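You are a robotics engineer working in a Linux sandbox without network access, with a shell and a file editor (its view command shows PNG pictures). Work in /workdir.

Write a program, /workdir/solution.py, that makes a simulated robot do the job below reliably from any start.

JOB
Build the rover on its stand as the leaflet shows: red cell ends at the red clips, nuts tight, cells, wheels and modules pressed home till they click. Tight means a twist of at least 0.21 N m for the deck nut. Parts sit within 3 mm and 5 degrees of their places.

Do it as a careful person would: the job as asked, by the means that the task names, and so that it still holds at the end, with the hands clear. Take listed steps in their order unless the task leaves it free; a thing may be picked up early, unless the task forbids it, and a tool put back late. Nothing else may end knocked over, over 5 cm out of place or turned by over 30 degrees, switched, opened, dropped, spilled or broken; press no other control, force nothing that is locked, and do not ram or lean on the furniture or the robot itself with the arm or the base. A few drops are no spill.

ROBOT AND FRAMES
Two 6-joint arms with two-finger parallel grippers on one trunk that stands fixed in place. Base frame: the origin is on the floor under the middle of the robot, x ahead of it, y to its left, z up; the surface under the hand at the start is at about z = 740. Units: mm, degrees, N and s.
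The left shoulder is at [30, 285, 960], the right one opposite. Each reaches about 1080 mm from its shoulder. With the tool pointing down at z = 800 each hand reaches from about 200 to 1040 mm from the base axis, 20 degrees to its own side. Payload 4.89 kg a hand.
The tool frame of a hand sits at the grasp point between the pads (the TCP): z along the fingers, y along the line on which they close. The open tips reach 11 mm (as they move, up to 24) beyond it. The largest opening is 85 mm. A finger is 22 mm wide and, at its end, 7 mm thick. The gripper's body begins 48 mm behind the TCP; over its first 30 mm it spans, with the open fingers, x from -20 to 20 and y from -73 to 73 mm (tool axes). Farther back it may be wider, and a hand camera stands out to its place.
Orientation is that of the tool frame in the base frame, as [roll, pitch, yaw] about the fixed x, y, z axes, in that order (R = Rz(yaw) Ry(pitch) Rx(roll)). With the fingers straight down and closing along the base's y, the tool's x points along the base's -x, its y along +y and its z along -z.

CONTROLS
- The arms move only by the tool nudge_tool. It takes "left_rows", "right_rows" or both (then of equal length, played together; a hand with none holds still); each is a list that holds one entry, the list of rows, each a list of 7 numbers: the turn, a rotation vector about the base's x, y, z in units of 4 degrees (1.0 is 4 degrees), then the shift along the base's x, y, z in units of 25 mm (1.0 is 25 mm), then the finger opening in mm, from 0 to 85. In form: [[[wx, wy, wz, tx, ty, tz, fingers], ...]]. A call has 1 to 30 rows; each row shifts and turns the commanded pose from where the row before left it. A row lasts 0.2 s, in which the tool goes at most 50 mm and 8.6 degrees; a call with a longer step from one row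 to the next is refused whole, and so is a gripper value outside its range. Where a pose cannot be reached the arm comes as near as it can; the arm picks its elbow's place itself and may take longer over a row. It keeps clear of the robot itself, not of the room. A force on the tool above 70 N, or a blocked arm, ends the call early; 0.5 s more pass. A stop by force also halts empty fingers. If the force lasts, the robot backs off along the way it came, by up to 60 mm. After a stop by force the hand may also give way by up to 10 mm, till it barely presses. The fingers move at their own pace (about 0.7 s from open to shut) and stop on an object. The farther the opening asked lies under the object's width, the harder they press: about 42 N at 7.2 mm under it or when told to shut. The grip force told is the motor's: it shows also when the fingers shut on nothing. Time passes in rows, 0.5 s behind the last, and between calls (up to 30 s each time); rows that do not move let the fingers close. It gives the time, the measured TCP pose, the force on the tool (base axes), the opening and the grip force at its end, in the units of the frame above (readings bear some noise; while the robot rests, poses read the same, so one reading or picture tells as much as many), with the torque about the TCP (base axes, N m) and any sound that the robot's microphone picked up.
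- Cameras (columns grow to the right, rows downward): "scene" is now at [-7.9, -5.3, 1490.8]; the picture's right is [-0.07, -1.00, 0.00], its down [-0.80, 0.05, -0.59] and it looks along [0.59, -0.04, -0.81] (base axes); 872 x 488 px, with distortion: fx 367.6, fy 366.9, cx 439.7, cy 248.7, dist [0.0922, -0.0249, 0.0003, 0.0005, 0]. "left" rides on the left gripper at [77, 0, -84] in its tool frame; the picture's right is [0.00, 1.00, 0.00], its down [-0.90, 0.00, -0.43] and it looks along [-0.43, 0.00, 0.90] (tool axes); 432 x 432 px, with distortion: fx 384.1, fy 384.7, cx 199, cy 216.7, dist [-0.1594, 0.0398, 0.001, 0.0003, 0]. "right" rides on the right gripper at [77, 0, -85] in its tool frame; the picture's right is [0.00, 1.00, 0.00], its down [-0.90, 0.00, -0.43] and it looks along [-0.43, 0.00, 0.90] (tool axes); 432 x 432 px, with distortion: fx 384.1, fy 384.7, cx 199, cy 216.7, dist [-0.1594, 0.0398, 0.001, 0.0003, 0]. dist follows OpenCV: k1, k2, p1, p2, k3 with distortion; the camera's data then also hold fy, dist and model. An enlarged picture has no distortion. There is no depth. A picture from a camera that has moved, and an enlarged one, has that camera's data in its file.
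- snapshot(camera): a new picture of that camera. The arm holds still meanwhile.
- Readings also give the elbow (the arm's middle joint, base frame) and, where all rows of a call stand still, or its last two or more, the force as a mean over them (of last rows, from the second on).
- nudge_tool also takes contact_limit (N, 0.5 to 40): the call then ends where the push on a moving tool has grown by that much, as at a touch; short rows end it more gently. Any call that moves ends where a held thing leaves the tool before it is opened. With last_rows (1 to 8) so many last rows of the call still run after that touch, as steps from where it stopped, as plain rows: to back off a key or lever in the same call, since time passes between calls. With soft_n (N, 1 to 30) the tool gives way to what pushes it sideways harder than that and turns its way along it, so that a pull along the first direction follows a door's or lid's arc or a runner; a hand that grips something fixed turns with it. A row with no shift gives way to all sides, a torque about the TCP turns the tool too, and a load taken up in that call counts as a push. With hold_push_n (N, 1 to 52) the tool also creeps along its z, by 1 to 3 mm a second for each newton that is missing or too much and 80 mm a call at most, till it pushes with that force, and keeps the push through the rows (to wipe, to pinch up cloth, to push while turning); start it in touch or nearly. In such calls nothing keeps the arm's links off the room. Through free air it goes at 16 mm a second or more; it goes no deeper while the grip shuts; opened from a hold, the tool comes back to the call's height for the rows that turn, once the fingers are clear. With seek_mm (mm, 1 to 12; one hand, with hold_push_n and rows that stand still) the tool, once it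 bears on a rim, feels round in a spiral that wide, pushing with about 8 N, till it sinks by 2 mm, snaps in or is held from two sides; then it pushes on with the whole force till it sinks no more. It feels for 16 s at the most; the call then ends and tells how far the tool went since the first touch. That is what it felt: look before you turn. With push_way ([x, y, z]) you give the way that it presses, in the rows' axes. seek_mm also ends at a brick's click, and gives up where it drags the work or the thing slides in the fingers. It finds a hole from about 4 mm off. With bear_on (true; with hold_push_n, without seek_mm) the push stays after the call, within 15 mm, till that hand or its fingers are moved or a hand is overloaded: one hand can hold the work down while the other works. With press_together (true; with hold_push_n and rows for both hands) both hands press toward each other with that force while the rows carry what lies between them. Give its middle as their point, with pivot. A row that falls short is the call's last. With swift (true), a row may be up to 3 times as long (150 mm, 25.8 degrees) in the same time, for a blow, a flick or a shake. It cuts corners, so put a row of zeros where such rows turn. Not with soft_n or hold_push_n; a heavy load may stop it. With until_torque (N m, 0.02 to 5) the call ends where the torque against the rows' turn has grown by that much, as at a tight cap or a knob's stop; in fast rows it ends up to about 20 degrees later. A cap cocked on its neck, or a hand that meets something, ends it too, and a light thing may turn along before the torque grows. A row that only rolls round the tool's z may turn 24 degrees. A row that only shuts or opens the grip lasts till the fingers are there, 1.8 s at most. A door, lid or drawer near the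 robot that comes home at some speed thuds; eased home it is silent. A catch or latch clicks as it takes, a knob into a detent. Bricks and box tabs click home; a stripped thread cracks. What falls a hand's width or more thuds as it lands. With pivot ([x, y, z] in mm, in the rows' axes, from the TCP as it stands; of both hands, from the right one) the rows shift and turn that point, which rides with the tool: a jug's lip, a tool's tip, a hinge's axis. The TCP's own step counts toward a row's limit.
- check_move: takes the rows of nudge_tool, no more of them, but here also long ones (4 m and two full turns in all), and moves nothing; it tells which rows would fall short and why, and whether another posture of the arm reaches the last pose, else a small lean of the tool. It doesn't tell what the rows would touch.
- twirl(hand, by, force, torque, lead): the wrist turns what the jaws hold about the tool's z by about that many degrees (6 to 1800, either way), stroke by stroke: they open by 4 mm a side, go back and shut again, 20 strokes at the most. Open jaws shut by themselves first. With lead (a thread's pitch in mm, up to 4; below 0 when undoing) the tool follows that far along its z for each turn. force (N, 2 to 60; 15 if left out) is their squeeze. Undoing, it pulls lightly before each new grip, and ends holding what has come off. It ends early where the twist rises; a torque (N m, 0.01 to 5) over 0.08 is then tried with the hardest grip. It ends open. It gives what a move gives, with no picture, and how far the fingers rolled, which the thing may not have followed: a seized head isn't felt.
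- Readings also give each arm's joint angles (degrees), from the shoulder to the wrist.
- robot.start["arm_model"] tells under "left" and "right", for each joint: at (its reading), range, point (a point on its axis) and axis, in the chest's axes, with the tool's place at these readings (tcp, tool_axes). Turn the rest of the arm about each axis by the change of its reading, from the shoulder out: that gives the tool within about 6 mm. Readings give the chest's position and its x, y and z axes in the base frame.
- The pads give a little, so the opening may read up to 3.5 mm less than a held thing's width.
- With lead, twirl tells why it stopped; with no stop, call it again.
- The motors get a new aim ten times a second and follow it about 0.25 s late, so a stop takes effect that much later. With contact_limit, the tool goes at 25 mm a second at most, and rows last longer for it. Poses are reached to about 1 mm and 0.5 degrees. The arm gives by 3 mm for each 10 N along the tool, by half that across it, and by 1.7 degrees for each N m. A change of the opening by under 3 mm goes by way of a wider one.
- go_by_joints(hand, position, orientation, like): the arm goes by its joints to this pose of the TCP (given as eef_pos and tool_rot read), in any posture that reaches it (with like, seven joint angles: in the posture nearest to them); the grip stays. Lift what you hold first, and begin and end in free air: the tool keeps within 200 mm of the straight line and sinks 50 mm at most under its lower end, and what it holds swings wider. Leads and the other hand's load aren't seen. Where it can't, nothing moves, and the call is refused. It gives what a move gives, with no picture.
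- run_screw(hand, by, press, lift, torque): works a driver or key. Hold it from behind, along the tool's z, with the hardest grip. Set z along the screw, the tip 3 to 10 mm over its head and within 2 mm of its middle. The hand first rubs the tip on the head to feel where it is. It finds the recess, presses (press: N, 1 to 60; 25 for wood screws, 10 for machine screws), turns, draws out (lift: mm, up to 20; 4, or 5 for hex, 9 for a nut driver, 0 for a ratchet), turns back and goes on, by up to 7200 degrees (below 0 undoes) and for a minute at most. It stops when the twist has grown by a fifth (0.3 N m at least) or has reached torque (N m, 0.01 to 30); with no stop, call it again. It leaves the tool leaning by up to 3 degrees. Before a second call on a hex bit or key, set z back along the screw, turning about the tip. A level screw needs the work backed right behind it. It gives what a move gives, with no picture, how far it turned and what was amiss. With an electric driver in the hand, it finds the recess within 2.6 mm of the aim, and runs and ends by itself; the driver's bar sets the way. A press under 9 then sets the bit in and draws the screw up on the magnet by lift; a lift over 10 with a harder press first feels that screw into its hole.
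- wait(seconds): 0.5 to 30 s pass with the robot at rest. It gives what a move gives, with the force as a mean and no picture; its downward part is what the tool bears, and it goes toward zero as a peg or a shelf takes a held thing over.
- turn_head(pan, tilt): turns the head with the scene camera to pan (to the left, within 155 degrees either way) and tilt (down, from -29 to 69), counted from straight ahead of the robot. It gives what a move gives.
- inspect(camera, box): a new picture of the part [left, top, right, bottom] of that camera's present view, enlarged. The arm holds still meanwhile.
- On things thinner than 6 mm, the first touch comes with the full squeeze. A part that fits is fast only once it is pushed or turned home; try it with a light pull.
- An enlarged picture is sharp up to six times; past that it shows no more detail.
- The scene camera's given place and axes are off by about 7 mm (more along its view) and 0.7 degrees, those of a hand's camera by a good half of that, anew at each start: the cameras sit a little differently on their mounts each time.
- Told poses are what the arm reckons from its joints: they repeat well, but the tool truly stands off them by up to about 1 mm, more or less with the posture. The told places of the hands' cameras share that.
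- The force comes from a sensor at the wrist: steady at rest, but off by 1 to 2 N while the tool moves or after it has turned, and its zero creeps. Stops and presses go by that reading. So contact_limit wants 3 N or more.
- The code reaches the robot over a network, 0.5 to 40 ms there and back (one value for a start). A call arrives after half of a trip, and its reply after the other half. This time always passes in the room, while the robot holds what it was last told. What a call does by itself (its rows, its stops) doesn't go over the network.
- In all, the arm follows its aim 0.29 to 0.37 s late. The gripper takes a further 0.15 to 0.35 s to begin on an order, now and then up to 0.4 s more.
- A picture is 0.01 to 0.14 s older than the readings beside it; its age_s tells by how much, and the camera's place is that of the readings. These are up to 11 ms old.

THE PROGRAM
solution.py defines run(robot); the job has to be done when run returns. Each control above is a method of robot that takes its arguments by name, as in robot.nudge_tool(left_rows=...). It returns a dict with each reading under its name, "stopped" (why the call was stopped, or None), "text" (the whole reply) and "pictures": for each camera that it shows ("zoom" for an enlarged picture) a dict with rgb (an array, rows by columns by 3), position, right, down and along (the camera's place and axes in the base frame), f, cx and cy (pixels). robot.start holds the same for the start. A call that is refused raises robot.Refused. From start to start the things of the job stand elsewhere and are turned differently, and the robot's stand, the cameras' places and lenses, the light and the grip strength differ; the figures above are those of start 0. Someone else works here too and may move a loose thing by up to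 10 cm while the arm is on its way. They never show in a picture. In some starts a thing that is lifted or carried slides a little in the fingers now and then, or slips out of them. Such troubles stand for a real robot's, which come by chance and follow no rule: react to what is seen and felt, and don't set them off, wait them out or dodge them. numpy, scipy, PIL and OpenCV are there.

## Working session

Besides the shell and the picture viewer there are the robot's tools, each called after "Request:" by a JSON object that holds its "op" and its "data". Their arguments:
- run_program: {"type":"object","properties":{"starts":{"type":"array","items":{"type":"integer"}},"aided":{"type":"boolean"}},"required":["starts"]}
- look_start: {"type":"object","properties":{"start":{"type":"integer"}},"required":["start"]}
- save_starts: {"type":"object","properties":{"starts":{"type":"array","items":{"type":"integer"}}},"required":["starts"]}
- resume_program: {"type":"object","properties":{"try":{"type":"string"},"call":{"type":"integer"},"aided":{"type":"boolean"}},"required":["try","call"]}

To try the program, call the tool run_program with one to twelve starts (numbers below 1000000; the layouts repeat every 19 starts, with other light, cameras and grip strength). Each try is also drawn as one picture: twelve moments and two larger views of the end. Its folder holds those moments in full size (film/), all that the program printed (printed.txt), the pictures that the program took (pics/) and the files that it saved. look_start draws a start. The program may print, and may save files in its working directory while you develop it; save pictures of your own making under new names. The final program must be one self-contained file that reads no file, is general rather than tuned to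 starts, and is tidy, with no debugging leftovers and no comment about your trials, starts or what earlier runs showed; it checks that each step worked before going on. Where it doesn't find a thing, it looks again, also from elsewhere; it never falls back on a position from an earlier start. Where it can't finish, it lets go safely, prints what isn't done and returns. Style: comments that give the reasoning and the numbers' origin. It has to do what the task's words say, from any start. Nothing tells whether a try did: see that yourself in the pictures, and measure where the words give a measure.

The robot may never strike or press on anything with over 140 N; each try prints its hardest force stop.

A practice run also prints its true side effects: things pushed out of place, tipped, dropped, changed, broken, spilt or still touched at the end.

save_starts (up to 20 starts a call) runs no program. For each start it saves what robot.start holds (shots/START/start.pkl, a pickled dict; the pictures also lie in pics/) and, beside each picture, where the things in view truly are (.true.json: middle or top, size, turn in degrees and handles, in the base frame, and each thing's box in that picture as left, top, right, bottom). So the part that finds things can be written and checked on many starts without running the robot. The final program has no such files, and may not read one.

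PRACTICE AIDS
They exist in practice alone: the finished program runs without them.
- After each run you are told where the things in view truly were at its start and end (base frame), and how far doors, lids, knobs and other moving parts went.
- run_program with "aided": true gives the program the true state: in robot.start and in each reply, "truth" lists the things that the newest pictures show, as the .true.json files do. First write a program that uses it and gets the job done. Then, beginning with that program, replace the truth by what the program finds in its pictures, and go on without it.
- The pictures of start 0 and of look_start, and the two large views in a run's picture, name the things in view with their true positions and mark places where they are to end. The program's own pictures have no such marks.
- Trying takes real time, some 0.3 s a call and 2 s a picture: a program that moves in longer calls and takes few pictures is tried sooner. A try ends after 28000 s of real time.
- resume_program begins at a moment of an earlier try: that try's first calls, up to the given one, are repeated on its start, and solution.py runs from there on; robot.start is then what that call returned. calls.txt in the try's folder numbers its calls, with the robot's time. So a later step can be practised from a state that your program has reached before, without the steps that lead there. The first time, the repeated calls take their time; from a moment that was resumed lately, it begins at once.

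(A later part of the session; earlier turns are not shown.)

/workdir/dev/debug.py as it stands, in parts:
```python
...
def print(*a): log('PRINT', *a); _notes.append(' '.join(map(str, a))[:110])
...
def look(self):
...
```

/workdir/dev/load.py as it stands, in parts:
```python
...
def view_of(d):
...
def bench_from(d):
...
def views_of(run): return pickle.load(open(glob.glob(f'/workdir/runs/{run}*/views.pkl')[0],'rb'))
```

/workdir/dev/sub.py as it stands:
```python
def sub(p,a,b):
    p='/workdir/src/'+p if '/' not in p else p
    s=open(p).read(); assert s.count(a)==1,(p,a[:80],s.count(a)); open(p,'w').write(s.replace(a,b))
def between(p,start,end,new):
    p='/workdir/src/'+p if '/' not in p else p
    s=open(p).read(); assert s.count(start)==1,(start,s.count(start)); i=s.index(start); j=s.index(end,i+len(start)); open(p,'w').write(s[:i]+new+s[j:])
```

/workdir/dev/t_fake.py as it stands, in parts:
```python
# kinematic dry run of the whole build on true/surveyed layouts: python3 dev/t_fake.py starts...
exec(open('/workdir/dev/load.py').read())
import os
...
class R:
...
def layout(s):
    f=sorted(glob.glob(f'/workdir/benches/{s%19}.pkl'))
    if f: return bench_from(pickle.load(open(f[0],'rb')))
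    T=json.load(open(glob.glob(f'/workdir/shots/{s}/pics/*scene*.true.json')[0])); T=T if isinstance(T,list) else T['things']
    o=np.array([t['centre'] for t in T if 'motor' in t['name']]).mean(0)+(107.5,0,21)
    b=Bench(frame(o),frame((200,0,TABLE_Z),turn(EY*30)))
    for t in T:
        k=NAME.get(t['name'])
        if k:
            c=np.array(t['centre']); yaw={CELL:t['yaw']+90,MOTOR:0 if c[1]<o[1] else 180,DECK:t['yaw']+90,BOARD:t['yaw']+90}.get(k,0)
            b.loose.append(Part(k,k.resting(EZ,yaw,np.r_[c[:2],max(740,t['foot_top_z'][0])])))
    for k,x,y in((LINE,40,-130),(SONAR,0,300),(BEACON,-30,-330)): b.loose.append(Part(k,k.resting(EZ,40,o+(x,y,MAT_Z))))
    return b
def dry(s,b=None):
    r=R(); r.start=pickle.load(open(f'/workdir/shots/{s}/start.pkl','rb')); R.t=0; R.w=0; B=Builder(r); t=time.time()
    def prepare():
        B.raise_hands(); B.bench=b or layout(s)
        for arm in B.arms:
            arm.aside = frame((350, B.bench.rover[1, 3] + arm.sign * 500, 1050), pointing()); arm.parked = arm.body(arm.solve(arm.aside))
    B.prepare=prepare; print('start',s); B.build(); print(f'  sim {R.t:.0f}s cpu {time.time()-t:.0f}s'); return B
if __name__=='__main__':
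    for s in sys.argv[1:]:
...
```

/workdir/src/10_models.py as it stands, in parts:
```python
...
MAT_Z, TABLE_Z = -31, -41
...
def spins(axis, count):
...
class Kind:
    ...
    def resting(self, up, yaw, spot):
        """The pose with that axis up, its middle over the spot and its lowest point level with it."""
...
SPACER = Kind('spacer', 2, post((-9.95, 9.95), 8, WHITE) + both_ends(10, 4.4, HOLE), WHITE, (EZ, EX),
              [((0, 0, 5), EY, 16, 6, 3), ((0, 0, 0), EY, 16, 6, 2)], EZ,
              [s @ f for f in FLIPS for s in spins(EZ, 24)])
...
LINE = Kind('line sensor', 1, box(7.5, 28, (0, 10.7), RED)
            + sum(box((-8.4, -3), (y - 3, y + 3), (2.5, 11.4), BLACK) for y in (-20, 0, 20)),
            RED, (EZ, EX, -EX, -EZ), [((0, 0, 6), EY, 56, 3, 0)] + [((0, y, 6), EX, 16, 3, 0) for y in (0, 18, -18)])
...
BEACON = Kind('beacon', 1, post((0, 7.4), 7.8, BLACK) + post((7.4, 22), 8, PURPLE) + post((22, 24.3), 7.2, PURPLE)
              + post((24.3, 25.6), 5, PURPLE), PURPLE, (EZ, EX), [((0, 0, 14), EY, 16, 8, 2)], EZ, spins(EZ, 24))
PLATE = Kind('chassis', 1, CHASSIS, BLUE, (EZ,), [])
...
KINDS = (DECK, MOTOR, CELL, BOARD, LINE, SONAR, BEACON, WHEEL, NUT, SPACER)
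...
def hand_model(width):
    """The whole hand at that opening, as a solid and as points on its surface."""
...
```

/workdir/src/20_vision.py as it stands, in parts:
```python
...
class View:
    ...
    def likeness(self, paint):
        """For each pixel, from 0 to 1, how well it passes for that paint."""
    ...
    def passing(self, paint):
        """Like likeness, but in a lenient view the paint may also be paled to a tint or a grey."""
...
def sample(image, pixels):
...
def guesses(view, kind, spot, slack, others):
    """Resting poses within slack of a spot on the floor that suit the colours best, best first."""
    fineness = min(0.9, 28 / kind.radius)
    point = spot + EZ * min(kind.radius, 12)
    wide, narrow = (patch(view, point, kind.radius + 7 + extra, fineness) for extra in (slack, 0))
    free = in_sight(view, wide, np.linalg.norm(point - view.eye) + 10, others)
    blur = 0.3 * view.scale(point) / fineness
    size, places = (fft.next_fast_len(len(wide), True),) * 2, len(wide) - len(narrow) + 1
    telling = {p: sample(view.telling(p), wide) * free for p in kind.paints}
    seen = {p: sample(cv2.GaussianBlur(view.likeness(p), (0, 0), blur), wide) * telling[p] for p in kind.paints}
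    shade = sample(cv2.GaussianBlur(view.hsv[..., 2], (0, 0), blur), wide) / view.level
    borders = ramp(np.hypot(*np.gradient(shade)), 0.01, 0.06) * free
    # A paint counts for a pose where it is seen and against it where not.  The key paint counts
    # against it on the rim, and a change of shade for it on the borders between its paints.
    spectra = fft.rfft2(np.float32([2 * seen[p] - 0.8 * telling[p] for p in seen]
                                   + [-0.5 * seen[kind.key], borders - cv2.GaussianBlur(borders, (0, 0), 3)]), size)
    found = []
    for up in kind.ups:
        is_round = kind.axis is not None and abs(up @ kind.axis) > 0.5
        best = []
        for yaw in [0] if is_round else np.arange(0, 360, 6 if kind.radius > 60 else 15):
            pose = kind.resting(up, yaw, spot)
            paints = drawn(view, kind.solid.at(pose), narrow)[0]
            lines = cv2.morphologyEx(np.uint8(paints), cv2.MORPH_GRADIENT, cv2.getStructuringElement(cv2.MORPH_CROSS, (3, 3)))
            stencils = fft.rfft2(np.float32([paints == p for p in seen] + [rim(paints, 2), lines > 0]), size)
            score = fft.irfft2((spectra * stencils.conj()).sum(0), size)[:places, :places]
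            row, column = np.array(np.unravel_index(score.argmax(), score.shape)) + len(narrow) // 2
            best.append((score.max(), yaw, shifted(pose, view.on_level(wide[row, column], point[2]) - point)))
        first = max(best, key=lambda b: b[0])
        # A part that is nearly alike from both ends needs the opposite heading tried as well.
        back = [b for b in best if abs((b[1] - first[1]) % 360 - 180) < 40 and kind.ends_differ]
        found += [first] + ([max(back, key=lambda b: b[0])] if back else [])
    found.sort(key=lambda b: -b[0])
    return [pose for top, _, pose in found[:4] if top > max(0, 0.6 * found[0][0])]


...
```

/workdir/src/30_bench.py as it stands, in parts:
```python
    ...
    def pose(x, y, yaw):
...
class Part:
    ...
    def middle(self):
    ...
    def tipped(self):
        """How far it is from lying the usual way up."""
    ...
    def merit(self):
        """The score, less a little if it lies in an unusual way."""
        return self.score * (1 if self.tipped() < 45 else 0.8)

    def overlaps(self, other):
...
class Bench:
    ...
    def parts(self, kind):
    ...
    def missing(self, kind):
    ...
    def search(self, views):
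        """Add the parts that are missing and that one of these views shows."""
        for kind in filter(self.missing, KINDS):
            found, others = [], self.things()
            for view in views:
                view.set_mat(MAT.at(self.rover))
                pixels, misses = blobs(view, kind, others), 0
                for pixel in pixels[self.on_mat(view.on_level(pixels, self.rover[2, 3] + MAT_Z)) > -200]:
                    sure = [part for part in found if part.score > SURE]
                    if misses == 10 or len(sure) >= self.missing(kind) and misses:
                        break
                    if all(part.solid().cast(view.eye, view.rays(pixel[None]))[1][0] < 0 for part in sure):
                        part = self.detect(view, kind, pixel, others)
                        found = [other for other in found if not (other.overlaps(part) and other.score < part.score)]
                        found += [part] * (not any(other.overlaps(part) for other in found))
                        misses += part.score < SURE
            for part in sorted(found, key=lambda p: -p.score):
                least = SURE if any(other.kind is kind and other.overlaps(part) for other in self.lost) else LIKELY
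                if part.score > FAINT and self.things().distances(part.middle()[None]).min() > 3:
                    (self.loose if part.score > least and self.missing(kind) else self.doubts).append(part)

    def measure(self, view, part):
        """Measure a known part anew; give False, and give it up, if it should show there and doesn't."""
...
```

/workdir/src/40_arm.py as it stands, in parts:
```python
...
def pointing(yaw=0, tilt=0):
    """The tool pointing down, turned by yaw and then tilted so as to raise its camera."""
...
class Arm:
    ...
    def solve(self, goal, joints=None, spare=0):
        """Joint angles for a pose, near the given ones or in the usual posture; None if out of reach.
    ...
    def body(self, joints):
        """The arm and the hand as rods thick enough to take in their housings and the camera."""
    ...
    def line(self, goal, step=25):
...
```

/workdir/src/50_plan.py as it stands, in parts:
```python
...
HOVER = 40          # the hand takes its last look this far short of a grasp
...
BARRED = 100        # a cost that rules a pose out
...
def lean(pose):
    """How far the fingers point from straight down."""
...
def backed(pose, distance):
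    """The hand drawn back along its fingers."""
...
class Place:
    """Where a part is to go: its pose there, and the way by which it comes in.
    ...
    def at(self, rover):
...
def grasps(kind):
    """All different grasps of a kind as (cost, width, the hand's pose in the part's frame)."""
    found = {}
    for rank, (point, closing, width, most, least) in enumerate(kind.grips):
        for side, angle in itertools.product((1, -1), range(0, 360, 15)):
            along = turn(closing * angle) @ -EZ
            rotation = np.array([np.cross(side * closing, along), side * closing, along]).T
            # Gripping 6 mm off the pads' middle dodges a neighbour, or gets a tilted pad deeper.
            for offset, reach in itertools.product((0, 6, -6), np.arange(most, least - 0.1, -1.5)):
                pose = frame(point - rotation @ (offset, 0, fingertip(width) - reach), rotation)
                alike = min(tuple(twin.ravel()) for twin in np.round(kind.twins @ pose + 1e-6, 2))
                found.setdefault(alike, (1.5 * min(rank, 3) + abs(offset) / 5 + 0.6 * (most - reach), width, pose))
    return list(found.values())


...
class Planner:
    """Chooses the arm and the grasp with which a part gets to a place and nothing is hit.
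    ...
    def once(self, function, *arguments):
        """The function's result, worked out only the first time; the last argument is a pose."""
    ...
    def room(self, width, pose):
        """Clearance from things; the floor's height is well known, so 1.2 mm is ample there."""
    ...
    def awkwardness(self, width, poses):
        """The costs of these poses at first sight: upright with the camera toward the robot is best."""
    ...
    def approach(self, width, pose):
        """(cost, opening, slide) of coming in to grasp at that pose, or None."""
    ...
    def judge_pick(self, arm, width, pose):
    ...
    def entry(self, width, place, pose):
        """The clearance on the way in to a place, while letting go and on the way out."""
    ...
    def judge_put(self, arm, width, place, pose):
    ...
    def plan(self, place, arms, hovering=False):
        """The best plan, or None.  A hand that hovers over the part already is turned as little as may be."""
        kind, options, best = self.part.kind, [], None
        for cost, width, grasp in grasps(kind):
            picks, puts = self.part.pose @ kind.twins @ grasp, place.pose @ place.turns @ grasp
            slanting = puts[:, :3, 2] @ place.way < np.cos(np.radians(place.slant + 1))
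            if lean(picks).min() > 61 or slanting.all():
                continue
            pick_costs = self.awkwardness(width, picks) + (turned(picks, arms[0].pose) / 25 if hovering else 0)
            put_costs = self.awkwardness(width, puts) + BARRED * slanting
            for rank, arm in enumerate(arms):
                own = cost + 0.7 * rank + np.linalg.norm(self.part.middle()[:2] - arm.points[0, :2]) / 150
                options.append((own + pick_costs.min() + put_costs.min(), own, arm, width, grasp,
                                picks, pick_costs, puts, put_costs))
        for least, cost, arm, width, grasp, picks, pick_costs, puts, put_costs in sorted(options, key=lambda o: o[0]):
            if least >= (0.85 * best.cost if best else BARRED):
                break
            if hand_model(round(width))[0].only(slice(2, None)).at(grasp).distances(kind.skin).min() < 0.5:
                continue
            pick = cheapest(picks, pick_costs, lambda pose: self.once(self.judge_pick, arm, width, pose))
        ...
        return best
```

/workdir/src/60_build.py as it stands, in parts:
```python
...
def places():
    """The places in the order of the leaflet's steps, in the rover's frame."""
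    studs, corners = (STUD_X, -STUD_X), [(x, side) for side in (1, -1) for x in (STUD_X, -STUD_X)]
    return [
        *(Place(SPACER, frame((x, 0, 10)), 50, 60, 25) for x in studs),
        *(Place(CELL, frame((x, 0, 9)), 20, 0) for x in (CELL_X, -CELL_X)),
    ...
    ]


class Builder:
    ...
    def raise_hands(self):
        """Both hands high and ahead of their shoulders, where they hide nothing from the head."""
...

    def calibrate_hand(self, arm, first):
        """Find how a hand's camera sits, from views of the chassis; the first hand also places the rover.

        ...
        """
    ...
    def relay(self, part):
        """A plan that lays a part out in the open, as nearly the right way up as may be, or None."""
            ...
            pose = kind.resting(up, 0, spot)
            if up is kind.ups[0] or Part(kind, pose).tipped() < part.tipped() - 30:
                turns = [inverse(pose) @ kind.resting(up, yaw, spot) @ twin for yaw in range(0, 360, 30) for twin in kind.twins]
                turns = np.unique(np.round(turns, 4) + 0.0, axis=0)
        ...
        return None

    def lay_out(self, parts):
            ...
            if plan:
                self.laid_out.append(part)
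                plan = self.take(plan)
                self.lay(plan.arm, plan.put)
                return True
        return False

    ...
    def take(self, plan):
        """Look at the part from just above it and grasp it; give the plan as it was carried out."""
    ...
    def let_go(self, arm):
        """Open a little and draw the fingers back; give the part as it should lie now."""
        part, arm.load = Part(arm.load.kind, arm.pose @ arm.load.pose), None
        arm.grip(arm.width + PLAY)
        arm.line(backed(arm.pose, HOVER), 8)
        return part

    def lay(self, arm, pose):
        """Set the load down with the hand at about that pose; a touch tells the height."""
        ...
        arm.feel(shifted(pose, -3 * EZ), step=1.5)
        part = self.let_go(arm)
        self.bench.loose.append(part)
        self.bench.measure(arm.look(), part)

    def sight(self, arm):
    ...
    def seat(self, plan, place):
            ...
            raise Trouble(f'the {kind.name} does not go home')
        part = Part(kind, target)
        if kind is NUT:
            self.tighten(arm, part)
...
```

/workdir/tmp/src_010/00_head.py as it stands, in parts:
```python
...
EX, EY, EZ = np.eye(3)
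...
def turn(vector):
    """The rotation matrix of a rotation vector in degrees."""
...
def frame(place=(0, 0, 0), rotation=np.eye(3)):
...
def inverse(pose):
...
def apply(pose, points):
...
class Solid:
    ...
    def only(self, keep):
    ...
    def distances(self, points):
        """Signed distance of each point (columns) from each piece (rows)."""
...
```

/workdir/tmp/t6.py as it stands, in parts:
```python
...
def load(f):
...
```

View /workdir/tmp/v.png

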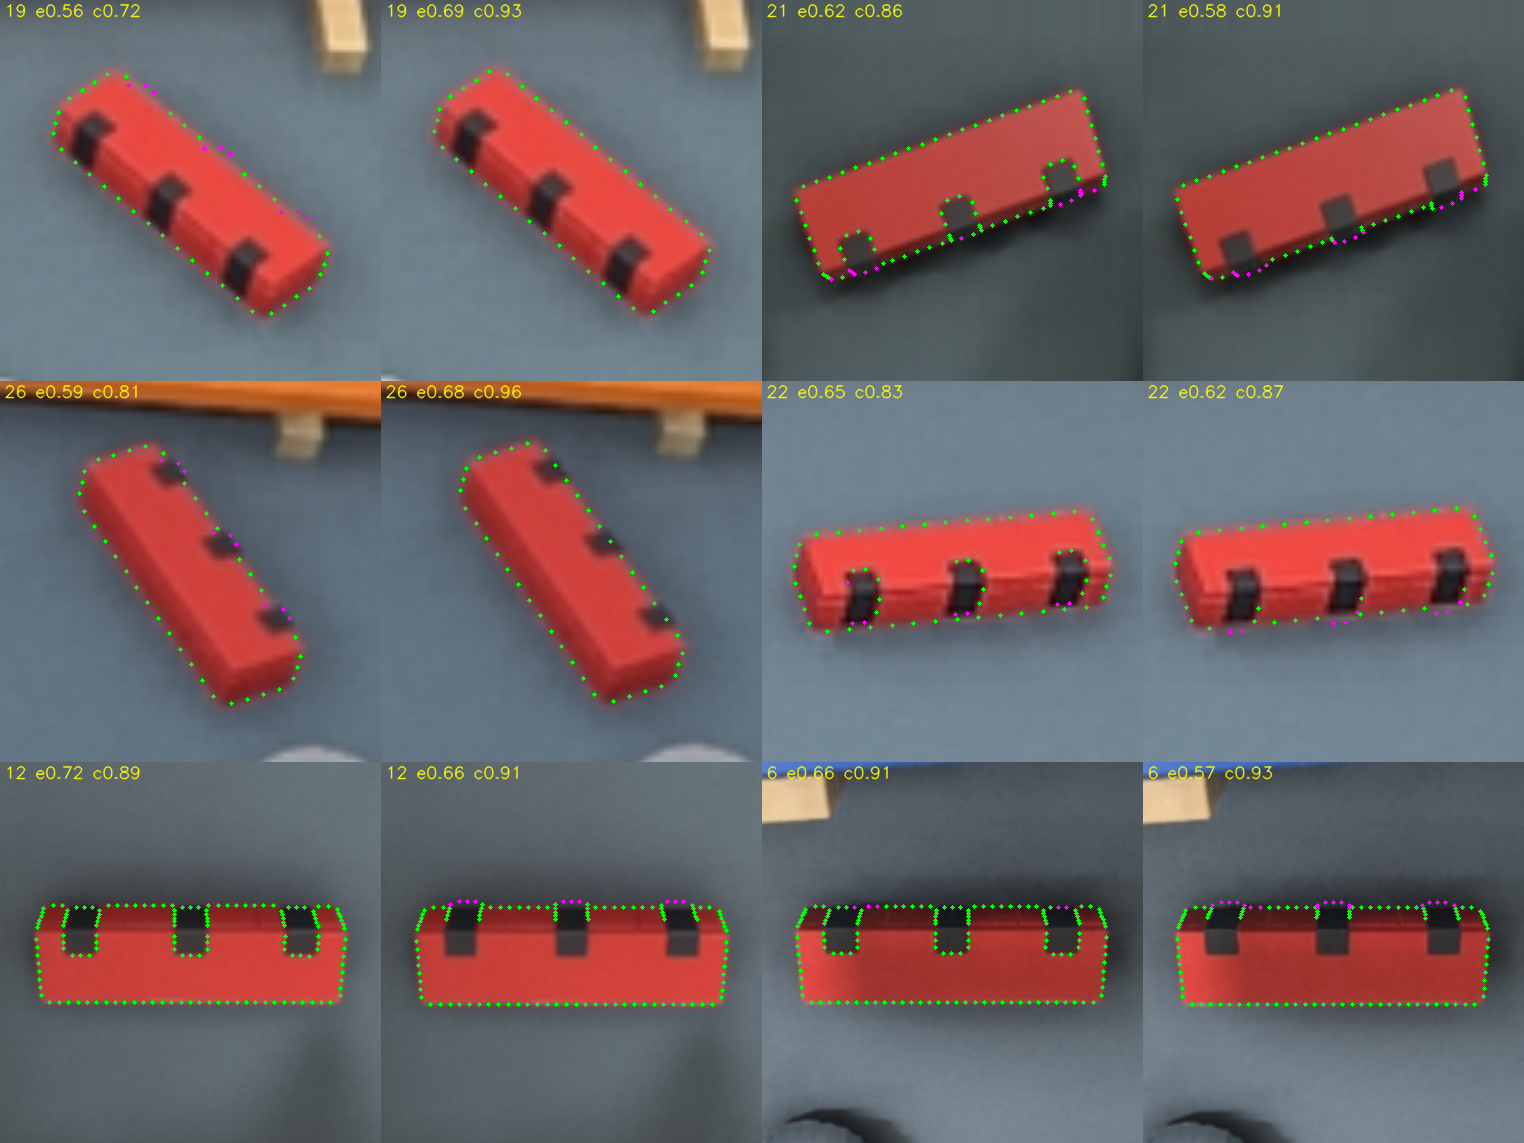

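```bash
cd /workdir; export OMP_NUM_THREADS=1; cat > tmp/ed.py <<'EOF'
exec(open('/workdir/dev/sub.py').read())
sub('30_bench.py','''        """The score, less a little if it lies in an unusual way."""
        return self.score * (1 if self.tipped() < 45 else 0.8)''','''        """The score, less if it lies on its side or its back: a bare back matches all too easily."""
        return self.score * (1, 0.8, 0.62)[round(self.tipped() / 90)]''')
sub('30_bench.py',"other.overlaps(part) and other.score < part.score)]","other.overlaps(part) and other.merit() < part.merit())]")
sub('50_plan.py',"along = turn(closing * angle) @ -EZ","along = turn(closing * angle) @ (EX if closing[2] else -EZ)")
sub('10_models.py',"[((0, 0, 5), EY, 16, 6, 3), ((0, 0, 0), EY, 16, 6, 2)], EZ,","[((0, 0, 5), EY, 16, 6, 3), ((0, 0, 0), EY, 16, 6, 2), ((0, 0, 0), EZ, 20, 6, 3)], EZ,")
sub('10_models.py',"[((0, 0, 14), EY, 16, 8, 2)], EZ, spins(EZ, 24))","[((0, 0, 14), EY, 16, 8, 2), ((0, 0, 12.8), EZ, 26, 6, 3)],\n              EZ, spins(EZ, 24))")
sub('60_build.py','''            if up is kind.ups[0] or Part(kind, pose).tipped() < part.tipped() - 30:
''','''            # Moving it without righting it can help only once.
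            if up is kind.ups[0] or Part(kind, pose).tipped() < part.tipped() + (-30 if part in self.laid_out else 30):
''')
sub('60_build.py','''                self.laid_out.append(part)
                plan = self.take(plan)
                self.lay(plan.arm, plan.put)
''','''                plan = self.take(plan)
                self.lay(plan.arm, plan.put)
                self.laid_out.append(part)
''')
sub('60_build.py','''        part = self.let_go(arm)
        self.bench.loose.append(part)
        self.bench.measure(arm.look(), part)
''','''        part = self.held.part
        part.pose = self.let_go(arm)
        self.bench.loose.append(part)
        self.bench.measure(arm.look(), part)
''')
sub('60_build.py','''        """Open a little and draw the fingers back; give the part as it should lie now."""
        part, arm.load = Part(arm.load.kind, arm.pose @ arm.load.pose), None
''','''        """Open a little and draw the fingers back; give the pose in which the part was left."""
        pose, arm.load = arm.pose @ arm.load.pose, None
''')
sub('60_build.py','''        arm.line(backed(arm.pose, HOVER), 8)
        return part
''','''        arm.line(backed(arm.pose, HOVER), 8)
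        return pose
''')
EOF
python3 tmp/ed.py; cat > dev/rebench.py <<'EOF'
# recompute benches/N.pkl from recorded survey views
exec(open('/workdir/dev/load.py').read())
for run in sys.argv[1:]:
    D=views_of(run); s=int(run.split('start')[1]); n=max(i for i,d in enumerate(D) if d['tag']=='calibrate_hand')
    b=bench_from(D[n+1]); b.loose=[]
    b.search([view_of(d) for d in D[1:3]]); b.search([view_of(d) for d in D[:n+1] if d['tag']=='calibrate_hand'][1::2])
    out=[f"{p.kind.name[:4]}{tuple(apply(inverse(b.rover),p.middle()).round().astype(int))}t{p.tipped():.0f}s{p.score:.2f}".replace(' ','') for p in b.loose if p.kind is LINE or p.tipped()>10 or p.score<.3]
    print(s%19,[k.name for k in KINDS if b.missing(k)],*out)
    pickle.dump(dict(before=dict(rover=b.rover, leaflet=b.leaflet, loose=[(p.kind.name, p.pose, p.score) for p in b.loose], fitted=[])),open(f'/workdir/benches/{s%19}.pkl','wb'))
EOF
(python3 dev/rebench.py 011_start{19,20,21,26,28} > tmp/f1.txt 2>&1 &  python3 dev/rebench.py 011_start29 010_start12 012_start37 > tmp/f2.txt 2>&1; wait); cat tmp/f1.txt tmp/f2.txt; (python3 dev/t_fake.py 0 1 2 7 9 10 > tmp/f1.txt 2>&1 &  python3 dev/t_fake.py 13 14 15 17 18 8 > tmp/f2.txt 2>&1; wait); cat tmp/f1.txt tmp/f2.txt | uniq -c | cut -c1-170
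```

```text
0 [] line(32,-201,-24)t90s0.57
1 [] line(181,-310,-35)t6s0.38
2 [] line(-109,-92,-26)t0s0.46 whee(-217,-225,-27)t14s0.52
7 [] line(32,-213,-24)t0s0.48 whee(-217,-250,-27)t14s0.73
9 [] line(176,-266,-31)t84s0.52 whee(-203,-238,-25)t21s0.58
10 [] line(22,-250,-25)t0s0.34
12 [] line(-1,-300,-23)t90s0.56
18 [] line(115,-99,-22)t90s0.59
      1 start 0
      1   line sensor RELAY cost 4.8 right w56 o72 lean 0/0 yaw -50/0 slide [0. 0. 0.] at [  32. -201.  -24.] tip 90
      7 line sensor: there is no way to grasp the line sensor
      1 Giving up: no line sensor could be fitted.  Not done: line sensor, motor, motor, motor, motor, deck, nut, nut, wheel, wheel, wheel, wheel, controller, beacon, son
      1   sim 206s cpu 14s
      1 start 1
      1   controller RELAY cost 7.0 right w44 o60 lean 0/0 yaw -67/0 slide [0. 0. 0.] at [ 86.  91. -20.] tip 0
      1 The rover is built.
      1   sim 511s cpu 39s
      1 start 2
      1   controller RELAY cost 5.8 left w56 o72 lean 0/0 yaw -85/0 slide [ 0. 12.  2.] at [-66.  85. -21.] tip 0
      1   beacon RELAY cost 5.6 right w16 o32 lean 15/15 yaw 0/0 slide [0. 0. 0.] at [-226. -306.  -29.] tip 0
      1 The rover is built.
      1   sim 514s cpu 64s
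      1 start 7
      1   controller RELAY cost 8.2 left w44 o60 lean 15/15 yaw 55/0 slide [18. 18.  2.] at [ 65.  84. -21.] tip 0
      1   sonar RELAY cost 4.2 left w46 o62 lean 0/0 yaw 56/0 slide [0. 0. 0.] at [-68.  92. -15.] tip 0
      1   beacon RELAY cost 4.0 right w16 o32 lean 0/0 yaw 0/0 slide [0. 0. 0.] at [ -90. -103.  -18.] tip 0
      1 The rover is built.
      1   sim 546s cpu 40s
      1 start 9
      1   cell RELAY cost 18.7 left w65 o81 lean 45/0 yaw -179/0 slide [0. 0. 0.] at [173. 185. -33.] tip 2
      1   line sensor RELAY cost 6.4 right w56 o72 lean 6/0 yaw 13/0 slide [0. 0. 0.] at [ 176. -266.  -31.] tip 84
      7 line sensor: there is no way to grasp the line sensor
      1 Giving up: no line sensor could be fitted.  Not done: line sensor, motor, motor, motor, motor, deck, nut, nut, wheel, wheel, wheel, wheel, controller, beacon, son
      1   sim 238s cpu 17s
      1 start 10
      1   beacon RELAY cost 3.7 right w16 o32 lean 14/15 yaw -30/0 slide [0. 0. 0.] at [-190. -214.  -19.] tip 2
      1   sonar cost 14.8 right w13 o19 lean 1/0 yaw -41/90 slide [0. 0. 0.] at [130.   9. -14.] tip 1
      1 The rover is built.
      1   sim 489s cpu 41s
      1 start 13
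      1   controller RELAY cost 5.4 right w44 o60 lean 0/0 yaw 60/0 slide [0. 0. 0.] at [ 99.  90. -21.] tip 0
      1   sonar RELAY cost 7.1 left w46 o52 lean 0/0 yaw 37/0 slide [0. 0. 0.] at [-45.  97. -14.] tip 0
      1   beacon RELAY cost 3.3 right w16 o32 lean 0/0 yaw 0/0 slide [0. 0. 0.] at [-114.  -86.  -18.] tip 0
      1 The rover is built.
      1   sim 544s cpu 47s
      1 start 14
      1   spacer RELAY cost 4.9 left w16 o32 lean 15/15 yaw -5/0 slide [0. 0. 0.] at [-220.  289.  -34.] tip 90
      7 spacer: there is no way to grasp the spacer
      1 Giving up: no spacer could be fitted.  Not done: spacer, cell, cell, line sensor, motor, motor, motor, motor, deck, nut, nut, wheel, wheel, wheel, wheel, controll
      1   sim 118s cpu 15s
      1 start 15
      1 The rover is built.
      1   sim 477s cpu 32s
      1 start 17
      1   spacer RELAY cost 8.4 left w16 o32 lean 30/30 yaw 44/0 slide [0. 0. 0.] at [-222.  371.  -33.] tip 90
      7 spacer: there is no way to grasp the spacer
      1 Giving up: no spacer could be fitted.  Not done: spacer, cell, cell, line sensor, motor, motor, motor, motor, deck, nut, nut, wheel, wheel, wheel, wheel, controll
      1   sim 120s cpu 19s
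      1 start 18
      1   cell RELAY cost 10.1 left w65 o81 lean 0/0 yaw 88/0 slide [0. 0. 0.] at [ 75.  76. -22.] tip 0
      1   line sensor RELAY cost 5.6 right w56 o72 lean 0/0 yaw -10/0 slide [0. 0. 0.] at [115. -99. -22.] tip 90
      7 line sensor: there is no way to grasp the line sensor
      1 Giving up: no line sensor could be fitted.  Not done: line sensor, motor, motor, motor, motor, deck, nut, nut, wheel, wheel, wheel, wheel, controller, beacon, son
      1   sim 223s cpu 25s
      1 start 8
      8 spacer: there is no way to grasp the spacer
      1 Giving up: no spacer could be fitted.  Not done: spacer, cell, cell, line sensor, motor, motor, motor, motor, deck, nut, nut, wheel, wheel, wheel, wheel, controll
      1   sim 103s cpu 19s
```

```bash
cd /workdir; export OMP_NUM_THREADS=1; cat > tmp/ed.py <<'EOF'
exec(open('/workdir/dev/sub.py').read())
between('20_vision.py',"    sums = np.array([(sample(view.passing(p), pixels)","    beyond = sample(",'''    due = np.array([(paints == p) & free for p in kind.paints])
    if due.sum() < 0.15 * (paints != NOTHING).sum():
        return 0.0
    met = due * np.array([sample(view.passing(p), pixels) for p in kind.paints])
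    # A paint that shows where another should is as wrong as one that is missing.
    stray = ~due * (due - met).sum(0) * np.array([sample(view.likeness(p), pixels) for p in kind.paints])
    areas = (due + stray).sum((1, 2))
    shares = np.sqrt(areas)                             # small paints count for more than their area
    found = (met.sum((1, 2)) / np.maximum(areas, 1)) @ shares / shares.sum()
''')
EOF
python3 tmp/ed.py; (python3 dev/rebench.py 011_start{19,20,21,26,28,27} > tmp/f1.txt 2>&1 &  python3 dev/rebench.py 011_start29 010_start12 012_start37 012_start36 011_start33 > tmp/f2.txt 2>&1; wait); cat tmp/f1.txt tmp/f2.txt
cat > tmp/t.py <<'EOF'
exec(open('/workdir/dev/t_fake.py').read().replace("__main__","x"))
def setup(s):
    r=R(); r.start=pickle.load(open(f'/workdir/shots/{s}/start.pkl','rb')); R.t=0; R.w=0; B=Builder(r); B.raise_hands(); B.bench=layout(s)
    for arm in B.arms:
        arm.aside = frame((350, B.bench.rover[1, 3] + arm.sign * 500, 1050), pointing()); arm.parked = arm.body(arm.solve(arm.aside))
    return B
B=setup(14); b=B.bench; p=[p for p in b.parts(SPACER) if p.tipped()>45][0]
p.pose=SPACER.resting(EX,0,apply(b.rover,(-40,300,MAT_Z)))
P=Planner(b,p); place=places()[1].at(b.rover)
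for cost,width,g in grasps(SPACER):
    picks,puts=p.pose@SPACER.twins@g, place.pose@place.turns@g
    a,c=P.awkwardness(width,picks),P.awkwardness(width,puts)
    if a.min()<99 and c.min()<99:
        k=a.argmin(); print(round(cost,1),round(lean(picks[k])),round(lean(puts[c.argmin()])),'self',hand_model(width)[0].only(slice(2,None)).at(g).distances(SPACER.skin).min().round(1),'room',round(P.room(width,picks[k]),1),P.approach(width,picks[k]),'entry',max(P.entry(width,place,q) for q in puts[c<99]))
EOF
python3 tmp/t.py
```

```text
0 [] line(32,-201,-24)t90s0.48
1 [] line(181,-310,-35)t6s0.36
2 [] line(-109,-92,-26)t0s0.44 whee(-217,-225,-27)t14s0.47
7 [] line(32,-213,-24)t0s0.46 whee(-217,-250,-27)t14s0.64
9 [] line(176,-266,-31)t84s0.45 whee(-203,-238,-25)t21s0.52
8 ['spacer'] line(-170,-56,-26)t0s0.49 whee(-204,-242,-23)t20s0.58
10 [] line(22,-250,-25)t0s0.31
12 [] line(-1,-300,-23)t90s0.47
18 [] line(115,-99,-22)t90s0.49
17 ['spacer'] line(-32,-139,-25)t0s0.50 sona(-237,63,-35)t90s0.63
14 [] line(-1,-84,-25)t0s0.43 spac(-220,289,-34)t90s0.37
2.1 60 30 self 7.5 room -13.8 None entry -0.42756760120391846
3.0 60 30 self 7.5 room -13.1 None entry -0.13884007930755615
2.1 45 45 self 7.5 room 8.0 (0.0, 32, array([0., 0., 0.])) entry -0.9137095212936401
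3.0 45 45 self 7.6 room 8.0 (0.0, 32, array([0., 0., 0.])) entry -0.5899137258529663
2.1 30 60 self 7.5 room 8.0 (0.0, 32, array([0., 0., 0.])) entry -1.972433090209961
3.0 30 60 self 7.7 room 8.0 (0.0, 32, array([0., 0., 0.])) entry -1.222433090209961
2.1 30 60 self 7.5 room 8.0 (0.0, 32, array([0., 0., 0.])) entry -5.889651489257813
3.0 30 60 self 7.6 room 8.0 (0.0, 32, array([0., 0., 0.])) entry -5.139651489257813
2.1 45 45 self 7.5 room 8.0 (0.0, 32, array([0., 0., 0.])) entry -5.202795028686523
3.0 45 45 self 7.5 room 8.0 (0.0, 32, array([0., 0., 0.])) entry -4.142133712768555
2.1 60 30 self 7.5 room -0.5 None entry -2.397113800048828
3.0 60 30 self 7.5 room 0.6 None entry -2.431407928466797
2.1 60 30 self 7.5 room -13.8 None entry -2.397113800048828
3.0 60 30 self 7.5 room -13.1 None entry -2.431407928466797
2.1 45 45 self 7.5 room 8.0 (0.0, 32, array([0., 0., 0.])) entry -5.202795028686523
3.0 45 45 self 7.5 room 8.0 (0.0, 32, array([0., 0., 0.])) entry -4.142133712768555
2.1 30 60 self 7.5 room 8.0 (0.0, 32, array([0., 0., 0.])) entry -6.972433090209961
3.0 30 60 self 7.6 room 8.0 (0.0, 32, array([0., 0., 0.])) entry -6.222433090209961
2.1 30 60 self 7.5 room 8.0 (0.0, 32, array([0., 0., 0.])) entry -1.972433090209961
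3.0 30 60 self 7.7 room 8.0 (0.0, 32, array([0., 0., 0.])) entry -1.222433090209961
2.1 45 45 self 7.5 room 8.0 (0.0, 32, array([0., 0., 0.])) entry -0.9137095212936401
3.0 45 45 self 7.6 room 8.0 (0.0, 32, array([0., 0., 0.])) entry -0.5899137258529663
2.1 60 30 self 7.5 room 0.6 None entry -0.42756760120391846
3.0 60 30 self 7.5 room -0.2 None entry -0.13884007930755615
3.6 60 30 self 7.5 room -13.8 None entry -2.3971118927001953
4.5 60 30 self 7.5 room -13.1 None entry -1.098073959350586
3.6 45 45 self 7.5 room 8.0 (0.0, 32, array([0., 0., 0.])) entry -2.3899307250976562
4.5 45 45 self 7.5 room 8.0 (0.0, 32, array([0., 0., 0.])) entry -1.7315444946289062
3.6 30 60 self 7.5 room 8.0 (0.0, 32, array([0., 0., 0.])) entry -2.0924606323242188
4.5 30 60 self 7.6 room 8.0 (0.0, 32, array([0., 0., 0.])) entry -2.1866588592529297
3.6 30 60 self 7.5 room 8.0 (0.0, 32, array([0., 0., 0.])) entry -0.8896514892578125
4.5 30 60 self 7.6 room 8.0 (0.0, 32, array([0., 0., 0.])) entry -0.13965148925781246
3.6 45 45 self 7.5 room 8.0 (0.0, 32, array([0., 0., 0.])) entry -2.3899307250976562
4.5 45 45 self 7.5 room 8.0 (0.0, 32, array([0., 0., 0.])) entry -1.7315444946289062
3.6 60 30 self 7.5 room 0.6 None entry -2.3971118927001953
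4.5 60 30 self 7.5 room 1.3 None entry -1.098073959350586
```

```bash
cd /workdir; export OMP_NUM_THREADS=1; cat > tmp/ed.py <<'EOF'
exec(open('/workdir/dev/sub.py').read())
sub('20_vision.py','''    found.sort(key=lambda b: -b[0])
    return [pose for top, _, pose in found[:4] if top > max(0, 0.6 * found[0][0])]''','''        usual = usual or len(found)
    # The usual way up is always tried, and so are the three best of the others.
    found[usual:] = sorted(found[usual:], key=lambda b: -b[0])[:3]
    return [pose for top, _, pose in found if top > max(0, 0.6 * max(b[0] for b in found))]''')
sub('20_vision.py','''    found = []
    for up in kind.ups:''','''    found, usual = [], 0
    for up in kind.ups:''')
sub('20_vision.py',"that suit the colours best, best first.","that suit the colours best.")
sub('50_plan.py',"put_costs = self.awkwardness(width, puts) + BARRED * slanting","put_costs = self.awkwardness(width, puts) + BARRED * slanting + drops / 3")
sub('50_plan.py','''        kind, options, best = self.part.kind, [], None
''','''        kind, options, best = self.part.kind, [], None
        drops = (place.pose @ place.turns)[:, 2, 3] - place.pose[2, 3]
''')
sub('60_build.py','''    return [
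        *(Place(SPACER, frame((x, 0, 10)), 50, 60, 25) for x in studs),''','''    # Slanting fingers would meet the pockets' walls, so a spacer may slide the last 7 mm by itself.
    spacer_turns = [frame(EZ * drop) @ twin for drop in (0, 7) for twin in SPACER.twins]
    return [
        *(Place(SPACER, frame((x, 0, 10)), 50, 60, 25, turns=spacer_turns) for x in studs),''')
sub('60_build.py',"        part = Part(kind, target)\n","        part = Part(kind, place.pose)\n")
EOF
python3 tmp/ed.py; (python3 dev/rebench.py 011_start{19,20,28} > tmp/f1.txt 2>&1 &  python3 dev/rebench.py 010_start12 012_start37 > tmp/f2.txt 2>&1; wait); cat tmp/f1.txt tmp/f2.txt; cp runs/012_start36/bench.pkl benches/17.pkl;  (python3 dev/t_fake.py 0 9 18 > tmp/f1.txt 2>&1 &  python3 dev/t_fake.py 14 17 > tmp/f2.txt 2>&1; wait); cat tmp/f1.txt tmp/f2.txt | uniq -c | cut -c1-170
```

```text
0 [] line(34,-202,-26)t0s0.43
1 [] line(181,-310,-35)t6s0.36
9 [] line(176,-266,-31)t84s0.45 whee(-203,-238,-25)t21s0.52
12 [] line(1,-301,-26)t0s0.45
18 [] line(117,-99,-25)t0s0.48
      1 start 0
      1   beacon RELAY cost 3.9 right w16 o32 lean 0/0 yaw -15/0 slide [0. 0. 0.] at [-44. -92. -19.] tip 0
      1 The rover is built.
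      1   sim 508s cpu 37s
      1 start 9
      1   cell RELAY cost 18.7 left w65 o81 lean 45/0 yaw -179/0 slide [0. 0. 0.] at [173. 185. -33.] tip 2
      1   line sensor RELAY cost 6.4 right w56 o72 lean 6/0 yaw 13/0 slide [0. 0. 0.] at [ 176. -266.  -31.] tip 84
      7 line sensor: there is no way to grasp the line sensor
      1 Giving up: no line sensor could be fitted.  Not done: line sensor, motor, motor, motor, motor, deck, nut, nut, wheel, wheel, wheel, wheel, controller, beacon, son
      1   sim 237s cpu 19s
      1 start 18
      1   cell RELAY cost 10.1 left w65 o81 lean 0/0 yaw 88/0 slide [0. 0. 0.] at [ 75.  76. -22.] tip 0
      1 The rover is built.
      1   sim 502s cpu 42s
      1 start 14
      1   spacer cost 23.9 left w16 o32 lean 45/45 yaw -5/-45 slide [0. 0. 0.] at [-220.  289.  -34.] tip 90
      1 The rover is built.
      1   sim 474s cpu 36s
      1 start 17
      1   spacer RELAY cost 8.4 left w16 o32 lean 30/30 yaw 44/0 slide [0. 0. 0.] at [-222.  371.  -33.] tip 90
      7 spacer: there is no way to grasp the spacer
      1 Giving up: no spacer could be fitted.  Not done: spacer, cell, cell, line sensor, motor, motor, motor, motor, deck, nut, nut, wheel, wheel, wheel, wheel, controll
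      1   sim 119s cpu 17s
```

```bash
cd /workdir; export OMP_NUM_THREADS=1; cat >> dev/t_fake.py <<'EOF'
def setup(s):
    r=R(); r.start=pickle.load(open(f'/workdir/shots/{s}/start.pkl','rb')); R.t=0; R.w=0; B=Builder(r); B.raise_hands(); B.bench=layout(s)
    for arm in B.arms:
        arm.aside = frame((350, B.bench.rover[1, 3] + arm.sign * 500, 1050), pointing()); arm.parked = arm.body(arm.solve(arm.aside))
    return B
EOF
cat > tmp/t.py <<'EOF'
exec(open('/workdir/dev/t_fake.py').read().replace("__main__","x"))
B=setup(17); b=B.bench; p=[p for p in b.parts(SPACER) if p.tipped()>45][0]; print(p.pose[:3,2])
b.fitted.append(Part(SPACER,places()[0].pose)); b.loose=[q for q in b.loose if q is p or q.kind is not SPACER]
pl=B.relay(p); p.pose=pl.put@inverse(pl.pick)@p.pose; print(apply(inverse(b.rover),p.middle()),p.pose[:3,2])
P=Planner(b,p); place=places()[1].at(b.rover); yaw=lambda T: round(np.degrees(np.arctan2(-T[1,0], -T[0,0])))
for cost,width,g in grasps(SPACER):
    picks,puts=p.pose@SPACER.twins@g, place.pose@place.turns@g
    a,c=P.awkwardness(width,picks),P.awkwardness(width,puts)
    if a.min()<99 and c.min()<99 and cost<2.5:
        print(round(cost,1),round(lean(puts[c.argmin()])),[(round(lean(q)),yaw(q),round(P.room(width,q),1),bool(P.approach(width,q)),[bool(P.judge_pick(A,width,q)) for A in B.arms]) for q in picks[a<99] if lean(q)<50][:6],'put',[sum(bool(P.judge_put(A,width,place,q)) for q in puts[c<99]) for A in B.arms])
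EOF
python3 tmp/t.py | cut -c1-330
```

```text
[-0.72 -0.69  0.  ]
[ -0.03 360.03 -23.  ] [-1.  0.  0.]
2.1 30 [] put [7, 6]
2.1 45 [(45, 0, -0.0, False, [False, False]), (45, 180, 8.0, True, [False, False])] put [0, 0]
2.1 60 [(30, 0, 8.0, True, [True, False]), (30, 180, 8.0, True, [False, False])] put [0, 0]
2.1 60 [(30, 0, 8.0, True, [True, False]), (30, 180, 8.0, True, [True, False])] put [0, 0]
2.1 45 [(45, 0, 8.0, True, [True, False]), (45, 180, 8.0, True, [False, False])] put [0, 0]
2.1 30 [] put [0, 0]
2.1 30 [] put [0, 0]
2.1 45 [(45, -180, 8.0, True, [False, False]), (45, 0, -1.7, False, [False, False])] put [0, 0]
2.1 60 [(30, -180, 8.0, True, [False, False]), (30, 0, 8.0, True, [True, False])] put [0, 0]
2.1 60 [(30, 180, 8.0, True, [True, False]), (30, 0, 8.0, True, [True, False])] put [0, 0]
2.1 45 [(45, 180, -0.0, False, [False, False]), (45, 0, 8.0, True, [True, False])] put [0, 0]
2.1 30 [] put [6, 6]
```

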